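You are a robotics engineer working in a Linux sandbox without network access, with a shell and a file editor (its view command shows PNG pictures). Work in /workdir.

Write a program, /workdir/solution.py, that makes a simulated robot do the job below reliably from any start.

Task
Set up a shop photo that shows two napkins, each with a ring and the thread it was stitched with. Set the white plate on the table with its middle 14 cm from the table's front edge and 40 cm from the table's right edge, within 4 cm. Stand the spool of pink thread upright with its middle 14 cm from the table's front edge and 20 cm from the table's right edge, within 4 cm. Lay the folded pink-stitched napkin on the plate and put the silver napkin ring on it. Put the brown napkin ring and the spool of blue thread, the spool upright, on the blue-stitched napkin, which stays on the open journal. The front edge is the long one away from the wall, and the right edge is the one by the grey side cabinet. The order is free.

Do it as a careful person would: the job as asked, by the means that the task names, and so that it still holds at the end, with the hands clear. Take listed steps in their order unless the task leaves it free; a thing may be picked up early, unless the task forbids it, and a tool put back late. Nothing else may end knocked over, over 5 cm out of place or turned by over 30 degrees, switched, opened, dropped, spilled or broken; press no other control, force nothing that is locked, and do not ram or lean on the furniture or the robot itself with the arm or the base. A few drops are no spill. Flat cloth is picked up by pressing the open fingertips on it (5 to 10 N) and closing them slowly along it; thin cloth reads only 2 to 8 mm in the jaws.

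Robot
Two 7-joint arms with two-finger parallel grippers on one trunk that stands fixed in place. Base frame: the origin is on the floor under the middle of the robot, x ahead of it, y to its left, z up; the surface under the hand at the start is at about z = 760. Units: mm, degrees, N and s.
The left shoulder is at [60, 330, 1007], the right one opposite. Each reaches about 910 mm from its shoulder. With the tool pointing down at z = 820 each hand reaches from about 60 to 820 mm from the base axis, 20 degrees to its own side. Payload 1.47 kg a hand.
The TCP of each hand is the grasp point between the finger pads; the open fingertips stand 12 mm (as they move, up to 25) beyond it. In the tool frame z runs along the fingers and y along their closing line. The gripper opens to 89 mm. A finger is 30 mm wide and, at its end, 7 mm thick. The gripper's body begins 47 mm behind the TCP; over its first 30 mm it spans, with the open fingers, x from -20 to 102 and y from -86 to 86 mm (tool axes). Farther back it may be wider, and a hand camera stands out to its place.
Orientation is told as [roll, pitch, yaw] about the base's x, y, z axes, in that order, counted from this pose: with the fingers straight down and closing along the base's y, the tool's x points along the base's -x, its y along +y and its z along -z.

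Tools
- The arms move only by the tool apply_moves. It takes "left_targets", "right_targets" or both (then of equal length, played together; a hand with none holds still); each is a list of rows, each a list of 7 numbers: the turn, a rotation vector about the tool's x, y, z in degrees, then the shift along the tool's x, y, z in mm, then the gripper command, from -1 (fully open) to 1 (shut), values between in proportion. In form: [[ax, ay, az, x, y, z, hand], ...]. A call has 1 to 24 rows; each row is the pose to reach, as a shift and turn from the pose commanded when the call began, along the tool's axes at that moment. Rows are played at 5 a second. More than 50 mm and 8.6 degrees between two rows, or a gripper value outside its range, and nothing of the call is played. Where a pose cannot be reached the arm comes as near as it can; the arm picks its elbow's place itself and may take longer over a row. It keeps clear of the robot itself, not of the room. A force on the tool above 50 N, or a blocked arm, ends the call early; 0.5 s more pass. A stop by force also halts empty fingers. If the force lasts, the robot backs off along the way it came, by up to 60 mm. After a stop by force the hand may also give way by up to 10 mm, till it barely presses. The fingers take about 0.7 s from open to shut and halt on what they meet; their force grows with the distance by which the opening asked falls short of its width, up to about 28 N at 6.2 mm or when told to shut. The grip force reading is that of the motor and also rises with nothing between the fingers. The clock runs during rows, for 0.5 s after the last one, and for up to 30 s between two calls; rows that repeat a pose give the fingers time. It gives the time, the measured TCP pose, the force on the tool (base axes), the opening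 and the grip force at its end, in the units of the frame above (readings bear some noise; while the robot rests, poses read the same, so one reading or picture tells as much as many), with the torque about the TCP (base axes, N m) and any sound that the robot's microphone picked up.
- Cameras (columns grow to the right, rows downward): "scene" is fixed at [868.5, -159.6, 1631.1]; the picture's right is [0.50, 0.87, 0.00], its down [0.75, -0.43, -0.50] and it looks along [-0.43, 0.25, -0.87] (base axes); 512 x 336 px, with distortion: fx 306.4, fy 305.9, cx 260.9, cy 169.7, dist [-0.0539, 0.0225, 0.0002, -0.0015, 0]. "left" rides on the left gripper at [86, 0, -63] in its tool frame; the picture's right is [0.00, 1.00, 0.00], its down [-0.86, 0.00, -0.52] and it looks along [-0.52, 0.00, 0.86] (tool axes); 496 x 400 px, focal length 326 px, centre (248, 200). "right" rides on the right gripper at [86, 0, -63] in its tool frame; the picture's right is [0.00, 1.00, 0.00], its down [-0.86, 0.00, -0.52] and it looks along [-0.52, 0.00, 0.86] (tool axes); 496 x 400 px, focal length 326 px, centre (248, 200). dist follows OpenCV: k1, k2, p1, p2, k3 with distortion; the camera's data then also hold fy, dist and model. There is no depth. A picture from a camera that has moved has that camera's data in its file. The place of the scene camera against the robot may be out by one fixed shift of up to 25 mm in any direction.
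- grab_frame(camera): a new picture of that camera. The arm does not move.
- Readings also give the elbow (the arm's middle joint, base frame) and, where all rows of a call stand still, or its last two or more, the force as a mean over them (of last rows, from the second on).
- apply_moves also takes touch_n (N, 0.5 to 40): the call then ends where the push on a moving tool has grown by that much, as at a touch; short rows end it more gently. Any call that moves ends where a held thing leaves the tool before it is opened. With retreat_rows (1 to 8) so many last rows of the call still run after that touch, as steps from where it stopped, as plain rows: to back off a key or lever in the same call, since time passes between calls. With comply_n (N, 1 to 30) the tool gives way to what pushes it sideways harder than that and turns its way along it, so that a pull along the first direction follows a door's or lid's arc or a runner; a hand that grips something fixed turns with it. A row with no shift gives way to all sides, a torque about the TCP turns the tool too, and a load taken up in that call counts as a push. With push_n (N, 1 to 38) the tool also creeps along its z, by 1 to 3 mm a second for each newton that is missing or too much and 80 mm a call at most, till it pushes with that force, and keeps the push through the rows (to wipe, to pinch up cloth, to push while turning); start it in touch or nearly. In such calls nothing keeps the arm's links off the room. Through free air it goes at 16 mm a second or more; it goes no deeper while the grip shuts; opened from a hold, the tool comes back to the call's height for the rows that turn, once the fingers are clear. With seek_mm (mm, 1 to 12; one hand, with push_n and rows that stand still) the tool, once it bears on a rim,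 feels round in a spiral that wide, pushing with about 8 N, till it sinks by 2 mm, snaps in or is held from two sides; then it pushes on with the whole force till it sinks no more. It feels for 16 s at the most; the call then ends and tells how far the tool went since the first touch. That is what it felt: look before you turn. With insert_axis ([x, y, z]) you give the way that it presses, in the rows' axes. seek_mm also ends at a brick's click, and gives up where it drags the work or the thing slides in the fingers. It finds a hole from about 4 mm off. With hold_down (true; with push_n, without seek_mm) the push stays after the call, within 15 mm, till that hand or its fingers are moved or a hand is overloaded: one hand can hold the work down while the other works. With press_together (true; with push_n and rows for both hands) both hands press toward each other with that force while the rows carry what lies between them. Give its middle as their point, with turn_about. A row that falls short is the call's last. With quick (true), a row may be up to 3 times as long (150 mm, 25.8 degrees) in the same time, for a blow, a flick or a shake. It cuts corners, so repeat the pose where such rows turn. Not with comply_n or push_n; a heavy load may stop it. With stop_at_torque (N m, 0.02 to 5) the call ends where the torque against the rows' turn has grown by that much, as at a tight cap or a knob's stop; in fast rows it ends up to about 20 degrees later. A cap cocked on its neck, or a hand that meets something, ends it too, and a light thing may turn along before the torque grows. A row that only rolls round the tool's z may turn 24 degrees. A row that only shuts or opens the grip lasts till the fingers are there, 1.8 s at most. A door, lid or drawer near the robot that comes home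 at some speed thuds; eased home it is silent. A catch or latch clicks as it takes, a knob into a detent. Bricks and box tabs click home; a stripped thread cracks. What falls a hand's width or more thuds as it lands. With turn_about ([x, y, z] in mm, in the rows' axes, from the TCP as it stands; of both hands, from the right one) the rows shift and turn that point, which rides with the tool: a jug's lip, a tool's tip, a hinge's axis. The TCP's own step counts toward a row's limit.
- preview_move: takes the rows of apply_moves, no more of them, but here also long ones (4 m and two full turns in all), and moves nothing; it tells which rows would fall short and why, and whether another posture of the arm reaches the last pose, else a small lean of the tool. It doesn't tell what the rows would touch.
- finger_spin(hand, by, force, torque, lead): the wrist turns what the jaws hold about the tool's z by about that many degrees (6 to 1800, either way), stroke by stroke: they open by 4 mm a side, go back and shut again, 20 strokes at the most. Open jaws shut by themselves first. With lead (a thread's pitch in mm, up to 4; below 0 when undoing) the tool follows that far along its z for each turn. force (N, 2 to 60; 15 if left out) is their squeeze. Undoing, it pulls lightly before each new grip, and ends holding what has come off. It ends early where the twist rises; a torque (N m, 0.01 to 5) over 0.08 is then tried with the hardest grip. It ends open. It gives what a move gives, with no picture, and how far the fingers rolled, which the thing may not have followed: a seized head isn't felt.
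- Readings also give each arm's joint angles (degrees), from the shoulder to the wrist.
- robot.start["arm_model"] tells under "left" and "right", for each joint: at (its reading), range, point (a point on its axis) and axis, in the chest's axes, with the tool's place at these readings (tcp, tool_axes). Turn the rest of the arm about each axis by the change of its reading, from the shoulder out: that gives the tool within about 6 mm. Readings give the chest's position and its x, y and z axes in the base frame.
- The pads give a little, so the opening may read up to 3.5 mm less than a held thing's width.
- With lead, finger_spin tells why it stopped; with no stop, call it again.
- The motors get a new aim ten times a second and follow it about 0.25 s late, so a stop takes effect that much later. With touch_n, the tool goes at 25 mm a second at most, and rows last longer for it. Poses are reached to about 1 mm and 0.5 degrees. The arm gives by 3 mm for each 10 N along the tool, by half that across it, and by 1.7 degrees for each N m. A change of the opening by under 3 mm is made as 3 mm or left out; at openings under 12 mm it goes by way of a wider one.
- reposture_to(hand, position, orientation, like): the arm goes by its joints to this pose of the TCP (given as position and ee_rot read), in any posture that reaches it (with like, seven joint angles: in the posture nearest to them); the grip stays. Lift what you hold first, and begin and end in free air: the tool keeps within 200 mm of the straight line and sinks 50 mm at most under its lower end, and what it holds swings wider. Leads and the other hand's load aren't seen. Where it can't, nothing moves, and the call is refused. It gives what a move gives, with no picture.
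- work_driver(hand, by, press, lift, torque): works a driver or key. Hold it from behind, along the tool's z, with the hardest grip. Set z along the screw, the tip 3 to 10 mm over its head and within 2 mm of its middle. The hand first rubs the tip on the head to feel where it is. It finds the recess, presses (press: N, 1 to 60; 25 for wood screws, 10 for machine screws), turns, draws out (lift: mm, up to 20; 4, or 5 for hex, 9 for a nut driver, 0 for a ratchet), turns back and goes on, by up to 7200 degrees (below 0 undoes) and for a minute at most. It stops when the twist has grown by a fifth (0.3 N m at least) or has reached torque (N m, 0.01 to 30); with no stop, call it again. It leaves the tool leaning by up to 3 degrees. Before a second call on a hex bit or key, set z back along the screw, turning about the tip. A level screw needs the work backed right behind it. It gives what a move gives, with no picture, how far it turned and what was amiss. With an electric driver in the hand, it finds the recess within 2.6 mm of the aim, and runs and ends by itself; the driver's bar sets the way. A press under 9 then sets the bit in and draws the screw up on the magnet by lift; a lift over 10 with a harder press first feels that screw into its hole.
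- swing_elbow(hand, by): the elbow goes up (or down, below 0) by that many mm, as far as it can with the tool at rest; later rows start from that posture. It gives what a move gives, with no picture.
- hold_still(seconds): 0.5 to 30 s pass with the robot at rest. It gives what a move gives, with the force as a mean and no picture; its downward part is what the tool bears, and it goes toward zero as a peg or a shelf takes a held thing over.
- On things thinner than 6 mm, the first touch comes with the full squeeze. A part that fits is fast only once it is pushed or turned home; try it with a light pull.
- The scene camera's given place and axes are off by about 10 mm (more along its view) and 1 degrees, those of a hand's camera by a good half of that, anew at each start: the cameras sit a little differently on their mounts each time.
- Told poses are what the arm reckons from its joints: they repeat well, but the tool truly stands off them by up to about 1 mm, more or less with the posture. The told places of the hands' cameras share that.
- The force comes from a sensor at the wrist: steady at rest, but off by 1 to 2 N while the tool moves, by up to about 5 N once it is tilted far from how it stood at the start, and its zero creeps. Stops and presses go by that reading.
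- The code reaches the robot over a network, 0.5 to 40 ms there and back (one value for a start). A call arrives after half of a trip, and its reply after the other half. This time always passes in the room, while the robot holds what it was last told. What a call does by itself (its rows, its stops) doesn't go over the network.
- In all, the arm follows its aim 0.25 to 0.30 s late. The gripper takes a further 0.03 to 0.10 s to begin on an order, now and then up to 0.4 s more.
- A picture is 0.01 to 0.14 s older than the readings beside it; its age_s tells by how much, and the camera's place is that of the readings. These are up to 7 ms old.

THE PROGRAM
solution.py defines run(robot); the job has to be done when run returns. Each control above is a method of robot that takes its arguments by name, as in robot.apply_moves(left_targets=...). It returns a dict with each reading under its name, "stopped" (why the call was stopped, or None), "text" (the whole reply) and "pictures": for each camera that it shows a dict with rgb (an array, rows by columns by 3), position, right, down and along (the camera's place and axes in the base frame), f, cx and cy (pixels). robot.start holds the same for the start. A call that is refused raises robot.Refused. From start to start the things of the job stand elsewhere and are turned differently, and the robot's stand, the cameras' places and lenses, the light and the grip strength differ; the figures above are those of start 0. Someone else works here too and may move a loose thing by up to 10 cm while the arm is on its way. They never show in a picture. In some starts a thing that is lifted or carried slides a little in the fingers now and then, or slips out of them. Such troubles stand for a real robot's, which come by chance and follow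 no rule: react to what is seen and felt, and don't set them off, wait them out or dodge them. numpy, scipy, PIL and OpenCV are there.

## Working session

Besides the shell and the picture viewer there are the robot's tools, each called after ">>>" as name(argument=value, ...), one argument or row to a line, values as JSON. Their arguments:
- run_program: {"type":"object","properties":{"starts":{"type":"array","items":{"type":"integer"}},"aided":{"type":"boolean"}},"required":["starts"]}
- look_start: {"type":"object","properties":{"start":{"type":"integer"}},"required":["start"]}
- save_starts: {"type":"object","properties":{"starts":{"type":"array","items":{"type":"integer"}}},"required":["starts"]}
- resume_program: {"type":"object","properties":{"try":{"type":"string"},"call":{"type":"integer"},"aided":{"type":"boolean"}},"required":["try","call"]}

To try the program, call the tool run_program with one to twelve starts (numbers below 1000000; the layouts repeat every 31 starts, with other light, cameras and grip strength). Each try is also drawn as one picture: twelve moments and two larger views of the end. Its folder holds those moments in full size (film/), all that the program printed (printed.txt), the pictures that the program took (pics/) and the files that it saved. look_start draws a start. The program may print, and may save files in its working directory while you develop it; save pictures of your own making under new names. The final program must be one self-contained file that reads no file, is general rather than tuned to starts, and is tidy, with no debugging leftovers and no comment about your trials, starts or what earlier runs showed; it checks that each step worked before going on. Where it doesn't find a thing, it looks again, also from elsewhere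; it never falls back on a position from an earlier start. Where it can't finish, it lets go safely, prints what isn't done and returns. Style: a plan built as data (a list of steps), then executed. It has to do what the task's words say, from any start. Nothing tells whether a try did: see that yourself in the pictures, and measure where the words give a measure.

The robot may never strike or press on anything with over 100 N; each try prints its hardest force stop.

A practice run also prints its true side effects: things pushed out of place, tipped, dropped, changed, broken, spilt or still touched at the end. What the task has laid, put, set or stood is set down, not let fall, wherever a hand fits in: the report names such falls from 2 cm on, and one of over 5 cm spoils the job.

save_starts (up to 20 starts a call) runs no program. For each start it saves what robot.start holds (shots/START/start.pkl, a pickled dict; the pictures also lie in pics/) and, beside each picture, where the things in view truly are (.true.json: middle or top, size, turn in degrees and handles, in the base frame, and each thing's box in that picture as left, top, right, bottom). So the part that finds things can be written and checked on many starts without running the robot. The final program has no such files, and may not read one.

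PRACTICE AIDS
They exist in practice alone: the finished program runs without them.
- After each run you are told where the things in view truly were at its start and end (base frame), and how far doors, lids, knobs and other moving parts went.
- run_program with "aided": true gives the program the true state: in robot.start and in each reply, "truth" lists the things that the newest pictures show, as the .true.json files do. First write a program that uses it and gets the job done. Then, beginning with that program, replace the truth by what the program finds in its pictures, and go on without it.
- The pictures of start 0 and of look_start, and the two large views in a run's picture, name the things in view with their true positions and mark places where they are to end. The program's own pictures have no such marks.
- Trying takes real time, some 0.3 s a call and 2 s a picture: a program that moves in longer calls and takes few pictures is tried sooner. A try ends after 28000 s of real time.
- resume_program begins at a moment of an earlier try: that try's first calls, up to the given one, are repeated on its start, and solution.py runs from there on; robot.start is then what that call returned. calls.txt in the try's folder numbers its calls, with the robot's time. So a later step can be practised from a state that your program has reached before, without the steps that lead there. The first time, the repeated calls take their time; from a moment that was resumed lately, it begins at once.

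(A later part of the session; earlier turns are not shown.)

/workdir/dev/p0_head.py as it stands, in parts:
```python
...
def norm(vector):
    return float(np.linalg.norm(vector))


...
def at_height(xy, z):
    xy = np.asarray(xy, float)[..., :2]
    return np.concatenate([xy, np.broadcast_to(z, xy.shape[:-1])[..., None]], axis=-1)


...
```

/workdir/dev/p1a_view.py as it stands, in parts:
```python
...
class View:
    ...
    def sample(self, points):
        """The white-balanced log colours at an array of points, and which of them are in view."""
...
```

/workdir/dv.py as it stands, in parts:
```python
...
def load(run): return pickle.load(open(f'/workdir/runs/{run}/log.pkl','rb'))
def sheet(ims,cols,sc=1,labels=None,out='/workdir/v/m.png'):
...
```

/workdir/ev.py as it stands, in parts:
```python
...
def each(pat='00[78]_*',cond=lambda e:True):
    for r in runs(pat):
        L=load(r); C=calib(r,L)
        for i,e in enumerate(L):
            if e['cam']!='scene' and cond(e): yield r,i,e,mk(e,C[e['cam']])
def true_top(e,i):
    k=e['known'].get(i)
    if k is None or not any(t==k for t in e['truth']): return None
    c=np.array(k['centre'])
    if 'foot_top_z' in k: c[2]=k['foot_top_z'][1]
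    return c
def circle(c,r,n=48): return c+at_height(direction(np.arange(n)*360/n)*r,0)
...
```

```bash
cd /workdir && ls && ls dev runs && cat dev/p0_head.py dev/p1a_view.py
```

```text
dev
dv.py
ev.py
mont.py
pics
runs
shots
solution.py
start0
t1.py
tab.py
v
dev:
collect.py
e1.py
e2.py
e3.py
e4.py
e5.py
lib0.py
p0_head.py
p1a_view.py
p2_arm.py

runs:
003_start1
004_start0
005_start0
006_start1
007_start0
007_start1
007_start2
007_start3
008_start10
008_start11
008_start12
008_start13
008_start4
008_start5
008_start6
008_start7
008_start8
008_start9
009_start8
"""Set up the shop photo: two napkins, each with a ring and its spool of thread.

The job is the list PLAN at the end of this file. Each step is checked by sight, done, and
checked again. Lengths are in mm and angles in degrees, in the robot's base frame.
"""
from dataclasses import dataclass, replace
from itertools import combinations, product

import cv2
import numpy as np
from scipy.optimize import least_squares
from scipy.spatial.transform import Rotation

TABLE_Z = 760.0
TRAVEL_Z = TABLE_Z + 135    # an empty hand at this height clears everything in the work area
CAMERA_LEAN = 31.0          # with the tool leaning this far, its camera looks straight down
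FULL_OPENING = 89.0


class Setback(Exception):
    """A step did not go as meant; it may be tried again."""


# ---------------------------------------------------------------- geometry

def norm(vector):
    return float(np.linalg.norm(vector))


def direction(angle):
    """Unit vector(s) in the table's plane."""
    return np.stack([np.cos(np.radians(angle)), np.sin(np.radians(angle))], axis=-1)


def bearing(vector):
    return float(np.degrees(np.arctan2(vector[1], vector[0])))


def wrap(angle, period=360.0):
    return (angle + period / 2) % period - period / 2


def at_height(xy, z):
    xy = np.asarray(xy, float)[..., :2]
    return np.concatenate([xy, np.broadcast_to(z, xy.shape[:-1])[..., None]], axis=-1)


def distance_to_segment(point, start, end):
    span = end - start
    share = np.clip((point - start) @ span / max(span @ span, 1e-9), 0, 1)
    return norm(point - start - share * span)


POINTING_DOWN = np.diag([-1.0, 1.0, -1.0])


def attitude(heading, lean):
    """Tool axes with the fingers leaning out toward `heading` and the camera on that side."""
    turn = Rotation.from_euler("ZYZ", [heading, -lean, 180], degrees=True)
    return turn.as_matrix() @ POINTING_DOWN


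def fingertip_length(opening):
    """How far the fingertips stand beyond the TCP at this opening."""
    return float(np.interp(opening, [22, 44, 67, 78, 89], [25, 23.4, 19.2, 16, 12]))


# ---------------------------------------------------------------- pictures

class Camera:
    """What has been learnt about one hand camera."""

    def __init__(self):
        self.mount_error = np.zeros(6)    # shift and turn on its mount, in its own axes
        self.cast = np.zeros(3)           # the log colour that white things take on

    def calibrate(self, views):
        """Fit colour cast and mount to overlapping views; return how many details agree."""
        colours = np.concatenate([view.log_rgb[view.rgb.max(2) < 250] for view in views])[::5]
        white = colours[brightness(colours) > np.percentile(brightness(colours), 88)]
        self.cast = np.median(white - white.mean(1, keepdims=True), axis=0)
        pairs = shared_details(views)
        count = sum(len(pair[1]) for pair in pairs)
        restraint = np.sqrt(1 + count / 200) / np.array([4, 4, 8, 0.6, 0.6, 0.7])

        def gaps(error):
            """By how much the two lines of sight to each detail miss each other."""
            self.mount_error = error
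            result = [np.zeros(0)]
            for one, pixels_1, two, pixels_2 in pairs:
                normal = np.cross(one.rays(pixels_1), two.rays(pixels_2))
                normal /= np.linalg.norm(normal, axis=1, keepdims=True) + 1e-9
                result.append(normal @ (two.position - one.position))
            return np.concatenate(result)

        def cost(error, limit):
            return np.append(limit * np.tanh(gaps(error) / limit), restraint * error)

        error = np.zeros(6)
        for limit in (12.0, 4.0, 1.5):
            error = least_squares(cost, error, args=(limit,)).x
        return int(np.sum(np.abs(gaps(error)) < 1.0))


class View:
    """A hand camera's picture together with the place it was taken from."""

    def __init__(self, picture, camera, fingers):
        self.camera, self.fingers, self.rgb = camera, fingers, picture["rgb"]
        self.log_rgb = np.log(self.rgb.astype(np.float32) + 5)
        self.focal, self.centre = picture["f"], np.array([picture["cx"], picture["cy"]]) - 0.5
        self.told_axes = np.column_stack([picture["right"], picture["down"], picture["along"]])
        self.told_position = np.array(picture["position"], float)

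    @property
    def position(self):
        return self.told_position + self.told_axes @ self.camera.mount_error[:3]

    @property
    def axes(self):
        turn = Rotation.from_rotvec(self.camera.mount_error[3:], degrees=True)
        return self.told_axes @ turn.as_matrix()

    def clear(self, margin=4):
        """Mask of the pixels that the hand's own fingers don't cover."""
        mask = np.ones(self.rgb.shape[:2], np.uint8)
        for corners in self.fingers:
            cv2.fillConvexPoly(mask, cv2.convexHull(self.project(corners).astype(np.int32)), 0)
        return cv2.erode(mask, np.ones((2 * margin + 1,) * 2))

    def project(self, points):
        local = (points - self.position) @ self.axes
        return self.centre + self.focal * local[..., :2] / np.maximum(local[..., 2:], 1.0)

    def rays(self, pixels):
        return at_height((pixels - self.centre) / self.focal, 1.0) @ self.axes.T

    def slide(self, point, z):
        """The point at height z on the line of sight through `point`."""
        sight = point - self.position
        return self.position + sight * (z - self.position[2]) / sight[..., 2:]

    def sample(self, points):
        """The white-balanced log colours at an array of points, and which of them are in view."""
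        pixels = self.project(points).astype(np.float32).reshape(-1, points.shape[-2], 2)
        colours = cv2.remap(self.log_rgb, pixels, None, cv2.INTER_LINEAR,
                            borderMode=cv2.BORDER_REPLICATE) - self.camera.cast.astype(np.float32)
        seen = cv2.remap(self.clear(), pixels, None, cv2.INTER_NEAREST) > 0
        return colours.reshape(points.shape), seen.reshape(points.shape[:-1])


class Map:
    """A view laid on the level plane at height z, in square cells about a pixel wide."""

    def __init__(self, view, z, coarse=1.0):
        rows, columns = view.rgb.shape[:2]
        rays = view.rays(np.array(list(product((0, columns), (0, rows))), float))
        rays[:, 2] = np.minimum(rays[:, 2], -0.8)
        outline = view.slide(view.position + rays, z)[:, :2]
        self.cell = coarse * max(0.5, (view.position[2] - z) / view.focal)
        ticks = [np.arange(low, high, self.cell) for low, high in zip(outline.min(0), outline.max(0))]
        self.points = at_height(np.stack(np.meshgrid(*ticks), axis=-1), z)
        self.colours, self.seen = view.sample(self.points)

    def blur(self, layer, millimetres):
        return cv2.GaussianBlur(layer.astype(np.float32), (0, 0), millimetres / self.cell)

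    def annulus(self, inner, outer):
        """A kernel that averages between two radii, and the angle of each of its cells."""
        ticks = self.cell * np.arange(-int(outer / self.cell) - 1, int(outer / self.cell) + 2)
        x, y = np.meshgrid(ticks, ticks)
        depth = np.minimum(np.hypot(x, y) - inner, outer - np.hypot(x, y))
        kernel = np.clip(depth / self.cell + 0.5, 0, 1)
        return kernel / kernel.sum(), np.arctan2(y, x)

    def around(self, layer, inner, outer):
        return correlate(layer, self.annulus(inner, outer)[0])

    def disc(self, radius):
        return (self.annulus(-radius, radius)[0] > 0).astype(np.uint8)

    def roundness(self, inner, outer):
        """For each cell, how well the edges between two radii from it run round it (at most 1)."""
        smooth = self.blur(self.colours, 0.8 * self.cell)
        slope = np.gradient(smooth, axis=1) + 1j * np.gradient(smooth, axis=0)
        energy = np.sum(np.abs(slope) ** 2, axis=2)
        grain = 3 * np.percentile(energy[self.seen], 40) + 2e-4
        edges = self.seen * np.sum(slope ** 2, axis=2) / (energy + grain)
        kernel, angle = self.annulus(inner, outer)
        return (correlate(edges.real, kernel * np.cos(2 * angle))
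                + correlate(edges.imag, kernel * np.sin(2 * angle)))

    def peaks(self, score, least, spacing):
        """The points where a score has a local top of at least `least`, best first."""
        size = 2 * int(spacing / self.cell) + 1
        tops = (score >= least) & (score == cv2.dilate(score, np.ones((size, size))))
        return self.points[tops][np.argsort(-score[tops])][:12]


def correlate(layer, kernel):
    return cv2.filter2D(layer.astype(np.float32), -1, kernel, borderType=cv2.BORDER_REPLICATE)


def brightness(colours):
    return colours.mean(-1)


def warmth(colours):
    return colours[..., 0] - colours[..., 2]


def magenta(colours):
    return (colours[..., 0] + colours[..., 2]) / 2 - colours[..., 1]


def shared_details(views):
    """For each pair of views, the pixels at which both show the same small details."""
    sift, matcher = cv2.SIFT_create(900, contrastThreshold=0.015), cv2.BFMatcher()
    details, pairs = [], []
    for view in views:
        grey = cv2.createCLAHE(3.0, (4, 4)).apply(cv2.cvtColor(view.rgb, cv2.COLOR_RGB2GRAY))
        spots, looks = sift.detectAndCompute(grey, view.clear(margin=30))
        if len(spots) > 10:
            details.append((view, np.array([spot.pt for spot in spots]), looks))
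    for (one, pixels_1, looks_1), (two, pixels_2, looks_2) in combinations(details, 2):
        matches = [best for best, second in matcher.knnMatch(looks_1, looks_2, k=2)
                   if best.distance < 0.75 * second.distance]
        first = pixels_1[[match.queryIdx for match in matches]]
        second = pixels_2[[match.trainIdx for match in matches]]
        apart = (one.slide(one.position + one.rays(first), TABLE_Z)
                 - two.slide(two.position + two.rays(second), TABLE_Z))
        same = np.linalg.norm(apart, axis=1) < 40
        pairs.append((one, first[same], two, second[same]))
    return pairs
```

```bash
cd /workdir && cat dev/p2_arm.py && cat ev.py && cat dv.py
```

```text
# ---------------------------------------------------------------- the arms

class Arm:
    """One arm with its gripper and its camera."""

    CAMERA_MOUNT = np.array([86.0, 0.0, -63.0])
    WORK_POSTURE = [-95, 75, 130, 140, -75, 85, 50]    # elbow out, shoulder joint mid-range

    def __init__(self, robot, side):
        self.robot, self.side, self.readings = robot, side, robot.start
        self.opening = FULL_OPENING
        self.mount_error = np.zeros(6)
        model = robot.start["arm_model"][side]
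        joints = np.array(model["point"])
        self.shoulder = joints[0] + robot.start["chest position"]
        self.stretch = norm(joints[3] - joints[0]) + norm(joints[4] - joints[3])
        hand, axis = np.array(model["tcp"]) - joints[4], np.array(model["axis"][6])
        self.hand_length, self.wrist_offset = abs(hand @ axis), norm(np.cross(hand, axis))

    def read(self, name):
        return np.array(self.readings[f"{self.side}_{name}"], float)

    @property
    def position(self):
        return self.read("position")

    @property
    def axes(self):
        turn = Rotation.from_euler("xyz", self.read("ee_rot"), degrees=True)
        return turn.as_matrix() @ POINTING_DOWN

    @property
    def width(self):
        return float(self.read("gripper_width"))

    def outward(self, xy):
        """The heading that points from the shoulder to this place."""
        return bearing(np.asarray(xy)[:2] - self.shoulder[:2])

    def reaches(self, position, axes, spare=6.0):
        """Whether the pose needs the arm neither fully stretched nor folded up."""
        to_wrist = position - self.hand_length * axes[:, 2] - self.shoulder
        along = to_wrist @ axes[:, 2]
        across = norm(to_wrist - along * axes[:, 2])
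        needed = np.hypot(along, across - self.wrist_offset)
        return 165 < needed < self.stretch - spare and norm(to_wrist[:2]) > 165

    def play(self, poses, **options):
        """Play (position, axes, opening) rows in one call; tell whether it was stopped early."""
        origin, axes = self.position, self.axes
        rows = [[*Rotation.from_matrix(axes.T @ turned).as_rotvec(degrees=True),
                 *(axes.T @ (position - origin)), 1 - 2 * opening / FULL_OPENING]
                for position, turned, opening in poses]
        targets = {f"{self.side}_targets": np.array(rows).tolist()}
        self.readings = self.robot.apply_moves(**targets, **options)
        self.opening = poses[-1][2]
        return self.readings["stopped"] is not None

    def line(self, position, axes=None, opening=None, step=45.0, **options):
        """Go along a straight line, `step` mm a row; tell whether that was stopped early."""
        opening = self.opening if opening is None else opening
        axes = self.axes if axes is None else axes
        origin, start = self.position, self.axes
        turn = Rotation.from_matrix(start.T @ axes).as_rotvec()
        count = int(max(norm(position - origin) / step, np.degrees(norm(turn)) / 7.5)) + 1
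        poses = [(origin + share * (position - origin),
                  start @ Rotation.from_rotvec(share * turn).as_matrix(), opening)
                 for share in np.arange(1, count + 1) / count]
        for first in range(0, count, 23):
            part = poses[first:first + 23]
            if self.play(part + part[-1:], **options):
                return True
        return False

    def go(self, position, axes=None, opening=None, step=45.0):
        """Move through free air and check that the hand got there."""
        for _ in range(2):
            if self.line(position, axes, opening, step):
                raise Setback(f"the {self.side} hand was {self.readings['stopped']}")
            if norm(self.position - position) < 3:
                return
        if norm(self.position - position) > 8:
            raise Setback(f"the {self.side} hand fell short of its aim")

    def rise(self, z=TRAVEL_Z):
        if self.position[2] < z - 3:
            self.go(at_height(self.position, z), step=30)

    def travel(self, position, axes, opening=None):
        """Take the empty hand to a pose, over the top of everything on the way."""
        if norm((position - self.position)[:2]) > 120:
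            self.rise()
            if position[2] < TRAVEL_Z:
                self.go(at_height(position, TRAVEL_Z), axes, opening)
        self.go(position, axes, opening)

    def set_opening(self, opening, rows=1, **options):
        """Move the fingers, evenly over so many rows, with the tool at rest."""
        ramp = [*np.linspace(self.opening, opening, rows + 1)[1:], opening]
        return self.play([(self.position, self.axes, width) for width in ramp], **options)

    def unfold(self):
        """Take the working posture, with the hand ahead of its own shoulder."""
        position = self.shoulder + [420, 0, 45]
        turn = Rotation.from_matrix(attitude(0, CAMERA_LEAN) @ POINTING_DOWN.T)
        self.readings = self.robot.reposture_to(
            hand=self.side, position=position.tolist(),
            orientation=turn.as_euler("xyz", degrees=True).tolist(), like=self.WORK_POSTURE)

    def park(self):
        """Wait at the side, out of the other arm's way."""
        position = self.shoulder + [380, np.sign(self.shoulder[1]) * 130, 0]
        if norm(self.position - position) > 20:
            self.travel(position, attitude(self.outward(position), 20))

    def picture(self):
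        return View(self.robot.grab_frame(camera=self.side)["pictures"][self.side], self.mount_error)

    def viewpoint(self, target, distance, lean=CAMERA_LEAN, swing=0.0):
        """The pose at which the camera looks straight at `target` from this distance."""
        heading = self.outward(target) + swing
        axes = attitude(heading, lean)
        sight = attitude(heading, lean - CAMERA_LEAN)[:, 2]
        return target - distance * sight - axes @ self.CAMERA_MOUNT, axes


import sys,os,time
from dv import *
src=''.join(open(f).read() for f in sorted(glob.glob('/workdir/dev/p[01]*.py')))
exec(src)
def fingers_of(p,A,w):
    tip=fingertip_length(w)
    sh=np.array([(x,w/2+y,z) for x in (-15,15) for z,t in ((tip,7),(tip-35,14),(-47,30)) for y in (0,t)])
    return [p+(sh*[1,s,1])@A.T for s in (1,-1)]
def mk(e,cam):
    c=e['cam']; r=e['read']; A=Rotation.from_euler('xyz',r[c+'_ee_rot'],degrees=True).as_matrix()@POINTING_DOWN
    return View(e['pic'],cam,fingers_of(np.array(r[c+'_position']),A,r[c+'_gripper_width']))
def calib(run,L):
    f=f'/workdir/runs/{run}/cal2.pkl'
    if not os.path.exists(f):
        out={}
        for c in ('left','right'):
            cam=Camera(); n=cam.calibrate([mk(e,cam) for e in L if e['cam']==c and e['tag'] in ('calib','survey','bnap')]); out[c]=(cam.mount_error,cam.cast,n)
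        pickle.dump(out,open(f,'wb'))
    out={}
    for c,(m,w,n) in pickle.load(open(f,'rb')).items():
        out[c]=Camera(); out[c].mount_error=m; out[c].cast=w; out[c].n=n
    return out
def runs(pat='00[78]_*'): return sorted([r.split('/')[-2] for r in glob.glob(f'/workdir/runs/{pat}/log.pkl')],key=lambda r:(r[:3],int(r.split('start')[1])))
def each(pat='00[78]_*',cond=lambda e:True):
    for r in runs(pat):
        L=load(r); C=calib(r,L)
        for i,e in enumerate(L):
            if e['cam']!='scene' and cond(e): yield r,i,e,mk(e,C[e['cam']])
def true_top(e,i):
    k=e['known'].get(i)
    if k is None or not any(t==k for t in e['truth']): return None
    c=np.array(k['centre'])
    if 'foot_top_z' in k: c[2]=k['foot_top_z'][1]
    return c
def circle(c,r,n=48): return c+at_height(direction(np.arange(n)*360/n)*r,0)
def pc(a): return np.round(np.percentile(a,[0,2,10,50,90,98,100],axis=0).T,3).tolist() if len(a) else None
np.set_printoptions(precision=2,suppress=True,linewidth=200)
import pickle,cv2,numpy as np,glob
def load(run): return pickle.load(open(f'/workdir/runs/{run}/log.pkl','rb'))
def sheet(ims,cols,sc=1,labels=None,out='/workdir/v/m.png'):
    o=[]
    for k,a in enumerate(ims):
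        if a.ndim==2: a=np.dstack([a]*3)
        if a.dtype!=np.uint8: a=np.clip(a,0,255).astype(np.uint8)
        a=cv2.resize(np.ascontiguousarray(a[...,::-1]),None,fx=sc,fy=sc,interpolation=cv2.INTER_AREA if sc<1 else cv2.INTER_CUBIC)
        if labels: cv2.putText(a,str(labels[k]),(3,12),0,0.4,(0,255,255),1)
        o.append(a)
    H=max(i.shape[0] for i in o); W=max(i.shape[1] for i in o)
    o=[cv2.copyMakeBorder(i,0,H-i.shape[0],0,W-i.shape[1],0) for i in o]
    while len(o)%cols: o.append(np.zeros_like(o[0]))
    cv2.imwrite(out,np.vstack([np.hstack(o[i:i+cols]) for i in range(0,len(o),cols)]))
```

```bash
cd /workdir && cat dev/collect.py && cat t1.py && nproc && free -g
```

```text
import pickle
class View:
    def __init__(s,p,e): s.p=p
class Spy:
    def __init__(s,robot): s.r=robot; s.start=robot.start; s.Refused=robot.Refused; s.log=[]; s.tag=''; s.last=robot.start; s.f=open('log.txt','w'); s.known={}; s.see(robot.start['truth'])
    def see(s,T):
        for name,ids in (('napkin ring',('brown','silver')),('thread spool',('pink','blue')),('white plate',('plate',)),('pink stitched napkin',('pnap',)),('blue stitched napkin',('bnap',))):
            L=[t for t in T if t['name']==name]
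            if not L: continue
            if len(L)<len(ids):
                ids=[min(ids,key=lambda i:norm(np.subtract(s.known[i]['centre'],L[0]['centre'])) if i in s.known else 150)]
            for i,t in zip(ids,L):
                if i in s.known and (norm(np.subtract(s.known[i]['centre'],t['centre']))>2 or abs(t.get('tilt',0)-s.known[i].get('tilt',0))>1): s.say('   TRUE',i,s.known[i]['centre'],'->',t['centre'],t.get('tilt'),t.get('top_z'),t.get('lies_open'))
                s.known[i]=t
    def say(s,*a): print(*a,file=s.f,flush=True)
    def grab_frame(s,camera):
        r=s.r.grab_frame(camera=camera); s.say('pic',len(s.log),camera,s.tag); s.see(r['truth'])
        s.log.append(dict(cam=camera,tag=s.tag,pic=r['pictures'][camera],truth=r['truth'],known=dict(s.known),read={k:v for k,v in s.last.items() if k.startswith(camera)})); return r
    def apply_moves(s,**k):
        r=s.last=s.r.apply_moves(**k); h='left' if 'left_targets' in k else 'right'
        s.say(r['clock'],s.tag,h,r[h+'_position'],'F',r[h+'_ft_force'],'w',r[h+'_gripper_width'],r[h+'_grip_force'],(r['stopped'] or '')[:110],[l for l in r['text'].split('\n') if 'sound' in l or 'heard' in l] or ''); return r
    def reposture_to(s,**k):
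        s.last=s.r.reposture_to(**k); return s.last
def run(robot):
    S=Spy(robot)
    try: job(S)
    except Exception as e: print('EXC',repr(e)); S.say('EXC',repr(e))
    pickle.dump(S.log,open('log.pkl','wb'))
def job(S):
    L,R=Arm(S,'left'),Arm(S,'right'); other={L:R,R:L}
    C=lambda i:np.array(S.known[i]['centre'])
    def look(a,t,d,lean=31,swing=0,tag=''):
        S.tag=tag; p,A=a.viewpoint(np.array(t,float),d,lean,swing)
        if not a.reaches(p,A): S.say('NOREACH',t,d,lean,swing); return False
        a.travel(p,A,89); a.picture(); return True
    R.unfold(); L.unfold()
    look(L,[400,330,760],430,25,0,'survey'); L.park()
    look(R,[380,-90,760],430,25,-20,'survey')
    for a,t in ((R,[620,-60,765]),(L,[620,0,765])):
        other[a].park()
        for d,l,sw in ((380,31,0),(300,25,50),(260,5,0),(280,25,-50),(230,45,0)): look(a,t,d,l,sw,'calib')
    look(L,C('bnap'),300,31,0,'bnap') or look(L,C('bnap'),300,40,0,'bnap')
    X0,Y0=C('pnap')[:2]-[140,660]
    def gp(xy,foot,h,dia,heading,lean):
        A=attitude(heading,lean); hg=max(0.55*h,12+10*np.sin(np.radians(lean)))
        return at_height(xy,foot+hg)-A[:,2]*(fingertip_length(dia)-9),A
    def carry(i,xy,z):
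        dia,h=(46,28) if i in('brown','silver') else (28,43)
        for attempt in range(4):
            c=C(i); opts=[(lean,k,a) for lean in (0,10,20,28,35,42) for k,a in enumerate((R,L)) if all(a.reaches(*gp(q,f+dz,h,dia,a.outward(q),lean)) for q,f in ((c,c[2]-h/2),(xy,z)) for dz in (0,60))]
            if not opts:
                carry(i,np.array([X0+200,Y0+130]),760); continue
            lean,_,a=min(opts,key=lambda o:o[:2]); other[a].park(); S.say('CARRY',i,a.side,lean)
            look(a,c,240,15,0,'near '+i) or look(a,c,240,50,0,'near '+i) or look(a,c,240,0,0,'near '+i)
            for _ in range(3):
                c=C(i); p,A=gp(c,c[2]-h/2,h,dia,a.outward(c),lean); S.tag='hover '+i
                a.travel(p+[0,0,50],A,dia+26); a.picture()
                if norm(C(i)-c)<3: break
            if S.known[i]['tilt']>20: S.say('FALLEN'); return
            S.tag='down '+i; a.line(p,A,step=5,touch_n=3); a.picture()
            if norm(C(i)-c)>5: a.rise(); continue
            S.tag='shut '+i; a.set_opening(dia-4,3); a.set_opening(0); a.picture()
            q,B=gp(xy,z,h,dia,a.outward(xy),lean); top=q[2]-z+max(z+22,800 if dia>40 else 815)
            try:
                S.tag='lift '+i; a.go(at_height(p,top),step=20); a.picture()
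                S.tag='over '+i; a.go(at_height(q,top),B,step=35); a.picture()
                S.tag='set '+i; a.line(q+[0,0,8],B,step=5,touch_n=2) or a.line(q-[0,0,10],B,step=1.5,touch_n=2); a.picture()
            except Setback as e:
                S.say('SETBACK',e); S.tag='slipped '+i; a.picture(); S.grab_frame('scene'); a.rise(); look(a,at_height(a.position,770),300,31,0,'slipped '+i); continue
            S.tag='open '+i; a.opening=dia-4; a.set_opening(dia+16,3); a.rise()
            look(a,at_height(xy,z),240,15,0,'after '+i) or look(a,at_height(xy,z),240,50,0,'after '+i)
            if norm(C(i)[:2]-xy)<15: return
    nb=C('bnap'); lat=direction(75.); rad=direction(-15.)
    carry('brown',nb[:2]+30*lat-6*rad,787)
    carry('blue',nb[:2]-36*lat-6*rad,787)
    R.park(); goal=np.array([X0+140,Y0+400])
    for _ in range(3):
        look(L,C('plate'),330,25,0,'plate'); c=C('plate')
        if norm(c[:2]-goal)<12: break
        way=(goal-c[:2])/norm(goal-c[:2]); hd=L.outward(c)+wrap(bearing(way)-L.outward(c),180); A=attitude(hd,0); S.tag='hover plate'
        L.travel(at_height(c[:2]-way*112,830),A,60); L.picture()
        if norm(C('plate')-c)>5: continue
        S.tag='push'; L.line(at_height(c[:2]-way*112,788),A,step=5,touch_n=2); L.picture()
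        L.line(at_height(goal-way*105,788),A,step=9); L.go(L.position-at_height(way*6,0)); L.rise()
    for _ in range(3):
        look(L,C('pnap'),300,25,0,'pnap') or look(L,C('pnap'),300,12,0,'pnap'); c=C('pnap'); A=attitude(0,0); S.tag='hover pnap'
        if norm((c-C('plate'))[:2])<30: break
        L.travel(at_height(c,820),A,89); L.picture()
        if norm(C('pnap')-c)>5: continue
        try:
            S.tag='pinch'; L.line(at_height(c,765),A,step=4,touch_n=2); L.set_opening(89,3,push_n=7); L.set_opening(0,18,push_n=7)
            S.tag='lift pnap'; L.go(at_height(c,860),step=12); L.picture()
            S.tag='over pnap'; L.go(at_height(C('plate'),860),step=25); L.picture()
            L.go(at_height(C('plate'),860),step=25)
        except Setback as e:
            S.say('SETBACK',e); S.tag='slipped pnap'; L.picture(); L.rise(); continue
        S.tag='lay'; L.line(at_height(C('plate'),782),A,step=5,touch_n=3); L.set_opening(0,3,push_n=5); L.set_opening(89,18,push_n=5); L.rise()
    carry('silver',C('pnap')[:2],770)
    carry('pink',np.array([X0+140,Y0+200]),760)
    L.park(); look(R,[X0+140,Y0+300,760],380,25,0,'final'); R.park()
from ev import *
from collections import defaultdict
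for r in runs():
    C=calib(r,load(r)); print(r,*[f"{C[c].mount_error.round(1)} {C[c].cast} {C[c].n}" for c in C])
S=defaultdict(list)
for r,i,e,v in each(cond=lambda e:e['tag'].split()[0] in ('survey','near','hover','after','final')):
    tops={k:true_top(e,k) for k in ('brown','silver')}
    for k,c in tops.items():
        if c is None or v.sample(circle(c,23))[1].mean()<.95 or norm((c-v.position)[:2])>0.9*(v.position[2]-c[2]): continue
        M=Map(v,c[2]); s=M.roundness(18.5,23); d=np.linalg.norm(M.points-c,axis=2)
        near=np.where(d<25,s,-1); j=np.unravel_index(near.argmax(),s.shape); p=M.points[j]
        far=s.copy()
        for kk in ('brown','silver'):
            q=np.array(e['known'][kk]['centre']); far[np.linalg.norm(M.points-v.slide(q,c[2]),axis=2)<40]=-1
        rim=v.sample(circle(p,20.8))[0]; out=v.sample(circle(p,30))[0]
        key=k+(' cloth' if c[2]>792 else ' table')
        S[key].append([s[j],d[j],far.max(),np.median(warmth(rim)),np.median(brightness(rim))-np.median(brightness(out))])
        if d[j]>3: print(r,i,e['tag'],key,np.array(S[key][-1]))
for k in S:
    print(k,len(S[k]))
    for n,x in zip(('score','err','false','warm','bright'),pc(S[k])): print('   ',n,x)
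2
               total        used        free      shared  buff/cache   available
Mem:               3           0           3           0           0           3
Swap:              0           0           0
```

View /workdir/start0/pics/000_scene.png

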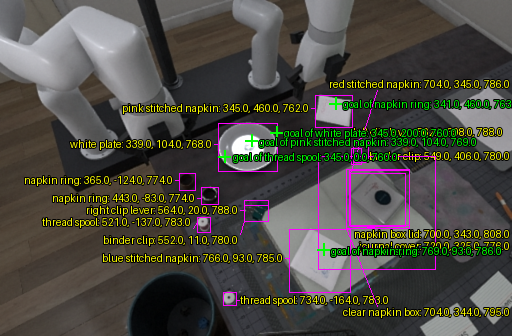

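```bash
cd /workdir && cat > t2.py <<'E'
from dv import *
L=load('008_start5')
for i,e in enumerate(L): print(i,e['cam'],e['tag'],end=' | ')
sel=[i for i,e in enumerate(L) if e['tag'].split()[0] in ('survey','bnap','near','hover','plate','pnap','final')][:20]
sheet([L[i]['pic']['rgb'] for i in sel],5,0.7,[f"{i} {L[i]['tag']}" for i in sel])
print(L[0]['truth'])
E
python t2.py
```

```text
0 left survey | 1 right survey | 2 right calib | 3 right calib | 4 right calib | 5 right calib | 6 right calib | 7 left calib | 8 left calib | 9 left calib | 10 left calib | 11 left calib | 12 left bnap | 13 left near brown | 14 left hover brown | 15 left down brown | 16 left shut brown | 17 left lift brown | 18 left over brown | 19 left set brown | 20 left after brown | 21 left near blue | 22 left hover blue | 23 left down blue | 24 left shut blue | 25 left lift blue | 26 left over blue | 27 left set blue | 28 left after blue | 29 left plate | 30 left hover plate | 31 left push | 32 left plate | 33 left pnap | 34 left hover pnap | 35 left lift pnap | 36 left over pnap | 37 left pnap | 38 right near silver | 39 right hover silver | 40 right down silver | 41 right shut silver | 42 right lift silver | 43 right over silver | 44 right set silver | 45 right after silver | 46 right near pink | 47 right hover pink | 48 right down pink | 49 right shut pink | 50 right lift pink | 51 right over pink | 52 right set pink | 53 right after pink | 54 right final | [{'name': 'white plate', 'centre': [445.0, 86.0, 768.0], 'size': [193.0, 193.0, 17.0], 'yaw': -90.0, 'tilt': 0, 'foot_top_z': [760.0, 777.0]}, {'name': 'table front strip', 'top': [445.0, 580.0, 760.0], 'size': [1440.0, 250.0], 'yaw': -90.0}, {'name': 'thread spool', 'centre': [626.0, -164.0, 783.0], 'size': [28.0, 28.0, 43.0], 'yaw': -148.0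, 'tilt': 0, 'foot_top_z': [762.0, 805.0]}, {'name': 'thread spool', 'centre': [734.0, -160.0, 783.0], 'size': [28.0, 28.0, 43.0], 'yaw': -66.0, 'tilt': 0, 'foot_top_z': [762.0, 805.0]}, {'name': 'blue stitched napkin', 'centre': [866.0, 93.0, 785.0], 'corners': [[950.0, 68.0, 783.0], [888.0, 177.0, 786.0], [781.0, 118.0, 783.0], [840.0, 11.0, 783.0]], 'top_z': 789.0, 'own_corners': [[950.0, 68.0, 783.0], [948.0, 74.0, 785.0], [944.0, 71.0, 786.0], [945.0, 69.0, 786.0]], 'lies_open': 0.27}, {'name': 'napkin ring', 'centre': [537.0, -148.0, 774.0], 'size': [46.0, 46.0, 28.0], 'yaw': -128.0, 'tilt': 0, 'foot_top_z': [760.0, 788.0]}, {'name': 'pink stitched napkin', 'centre': [445.0, 460.0, 762.0], 'corners': [[533.0, 461.0, 762.0], [445.0, 547.0, 761.0], [358.0, 460.0, 761.0], [448.0, 374.0, 765.0]], 'top_z': 766.0, 'own_corners': [[358.0, 460.0, 761.0], [361.0, 455.0, 762.0], [363.0, 458.0, 763.0], [362.0, 461.0, 763.0]], 'lies_open': 0.27}, {'name': 'napkin ring', 'centre': [438.0, -68.0, 774.0], 'size': [46.0, 46.0, 28.0], 'yaw': -12.0, 'tilt': 0, 'foot_top_z': [760.0, 788.0]}, {'name': 'left clip lever', 'centre': [662.0, 398.0, 788.0], 'moves': 'turns', 'axis': [-0.54, -0.84, 0.0], 'pivot': [651.0, 405.0, 792.0], 'now': -1.4, 'shut_open': [-29.0, 20.0]}, {'name': 'binder clip', 'centre': [649.0, 406.0, 780.0], 'size': [49.0, 65.0, 25.0], 'yaw': -123.0, 'tilt': 0, 'foot_top_z': [767.0, 792.0]}]
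```

View /workdir/v/m.png

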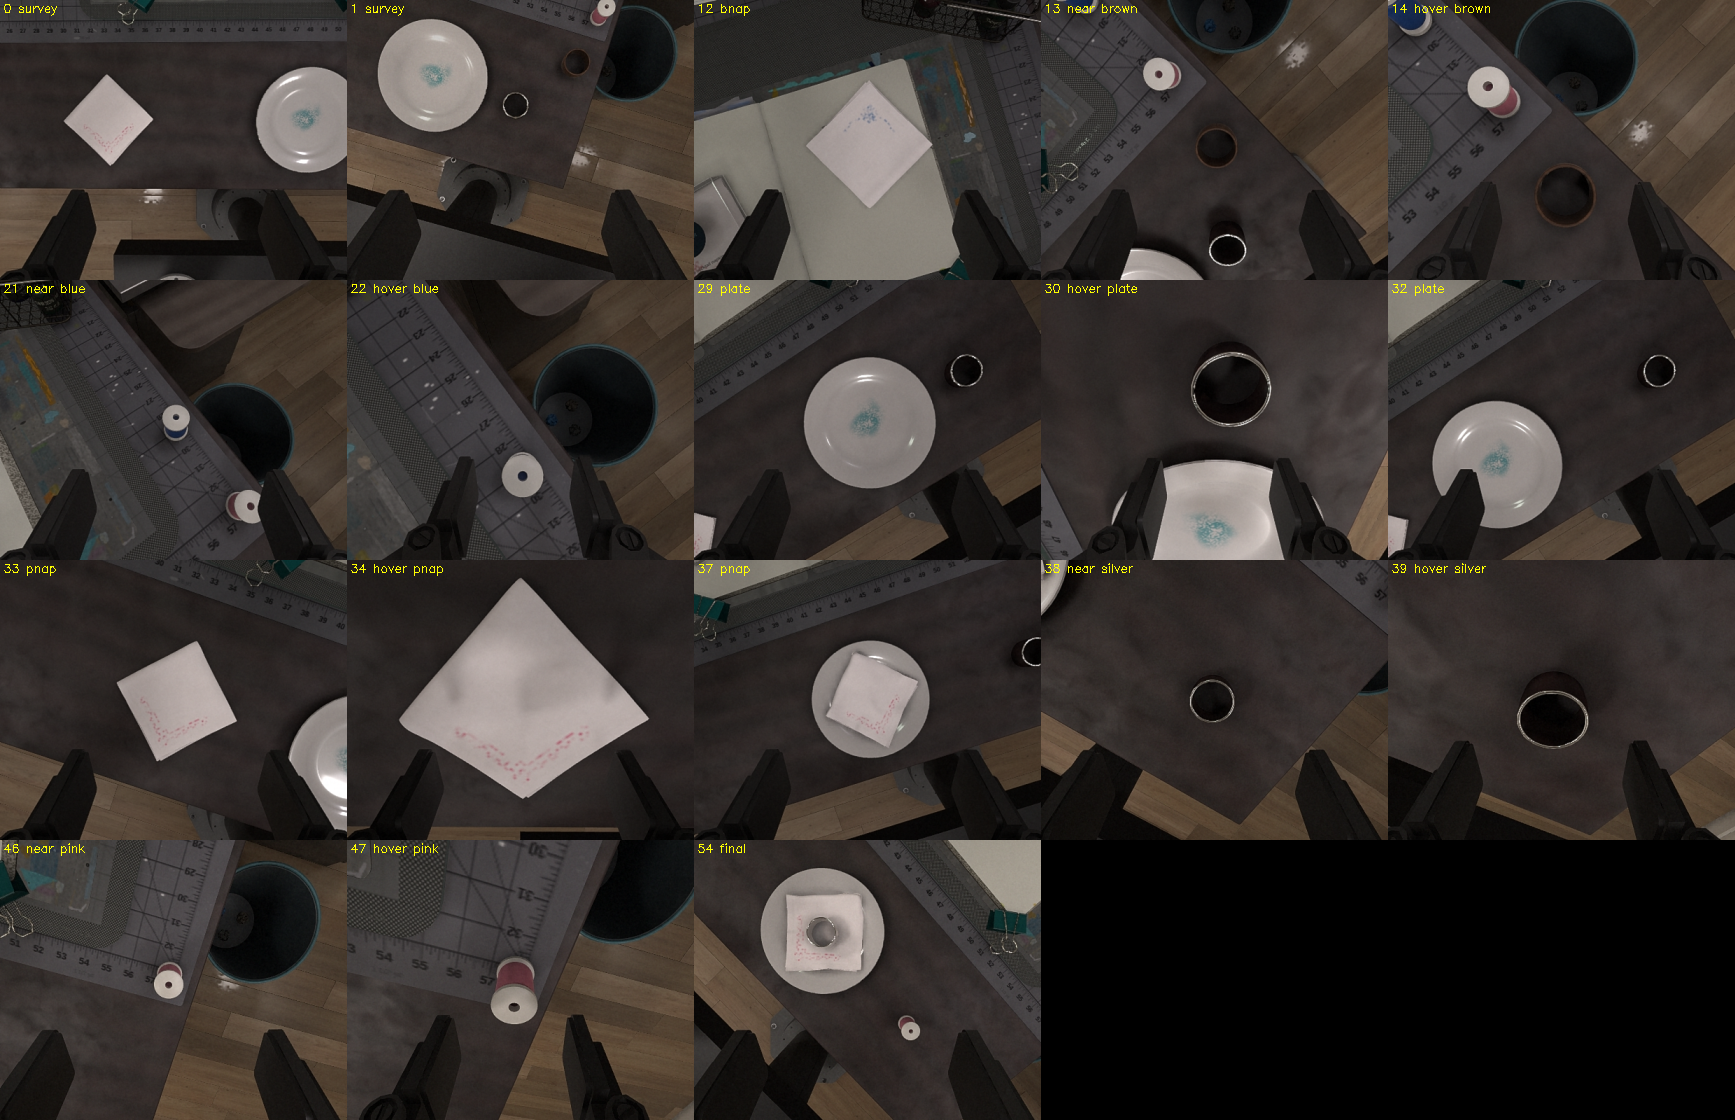

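```bash
cd /workdir && cat > t2.py <<'E'
from ev import *
import random
ims=[];lab=[]
for r,i,e,v in each(cond=lambda e:e['tag'].split()[0] in ('near','hover','after','final','calib')):
    for k in ('pink','blue'):
        c=true_top(e,k)
        if c is None or v.sample(circle(c,15))[1].mean()<.95: continue
        t=np.arange(-45,45,.6); P=at_height(np.stack(np.meshgrid(c[0]+t,c[1]+t),-1),c[2])
        col,seen=v.sample(P); ims.append(np.exp(col)-5); lab.append(f"{r[9:]} {i} {e['tag'][:5]} {k[0]} {norm(c-v.position):.0f}")
random.seed(1); s=random.sample(range(len(ims)),70)
sheet([ims[j] for j in s],10,1,[lab[j] for j in s]); print(len(ims))
E
python t2.py
```

```text
253
```

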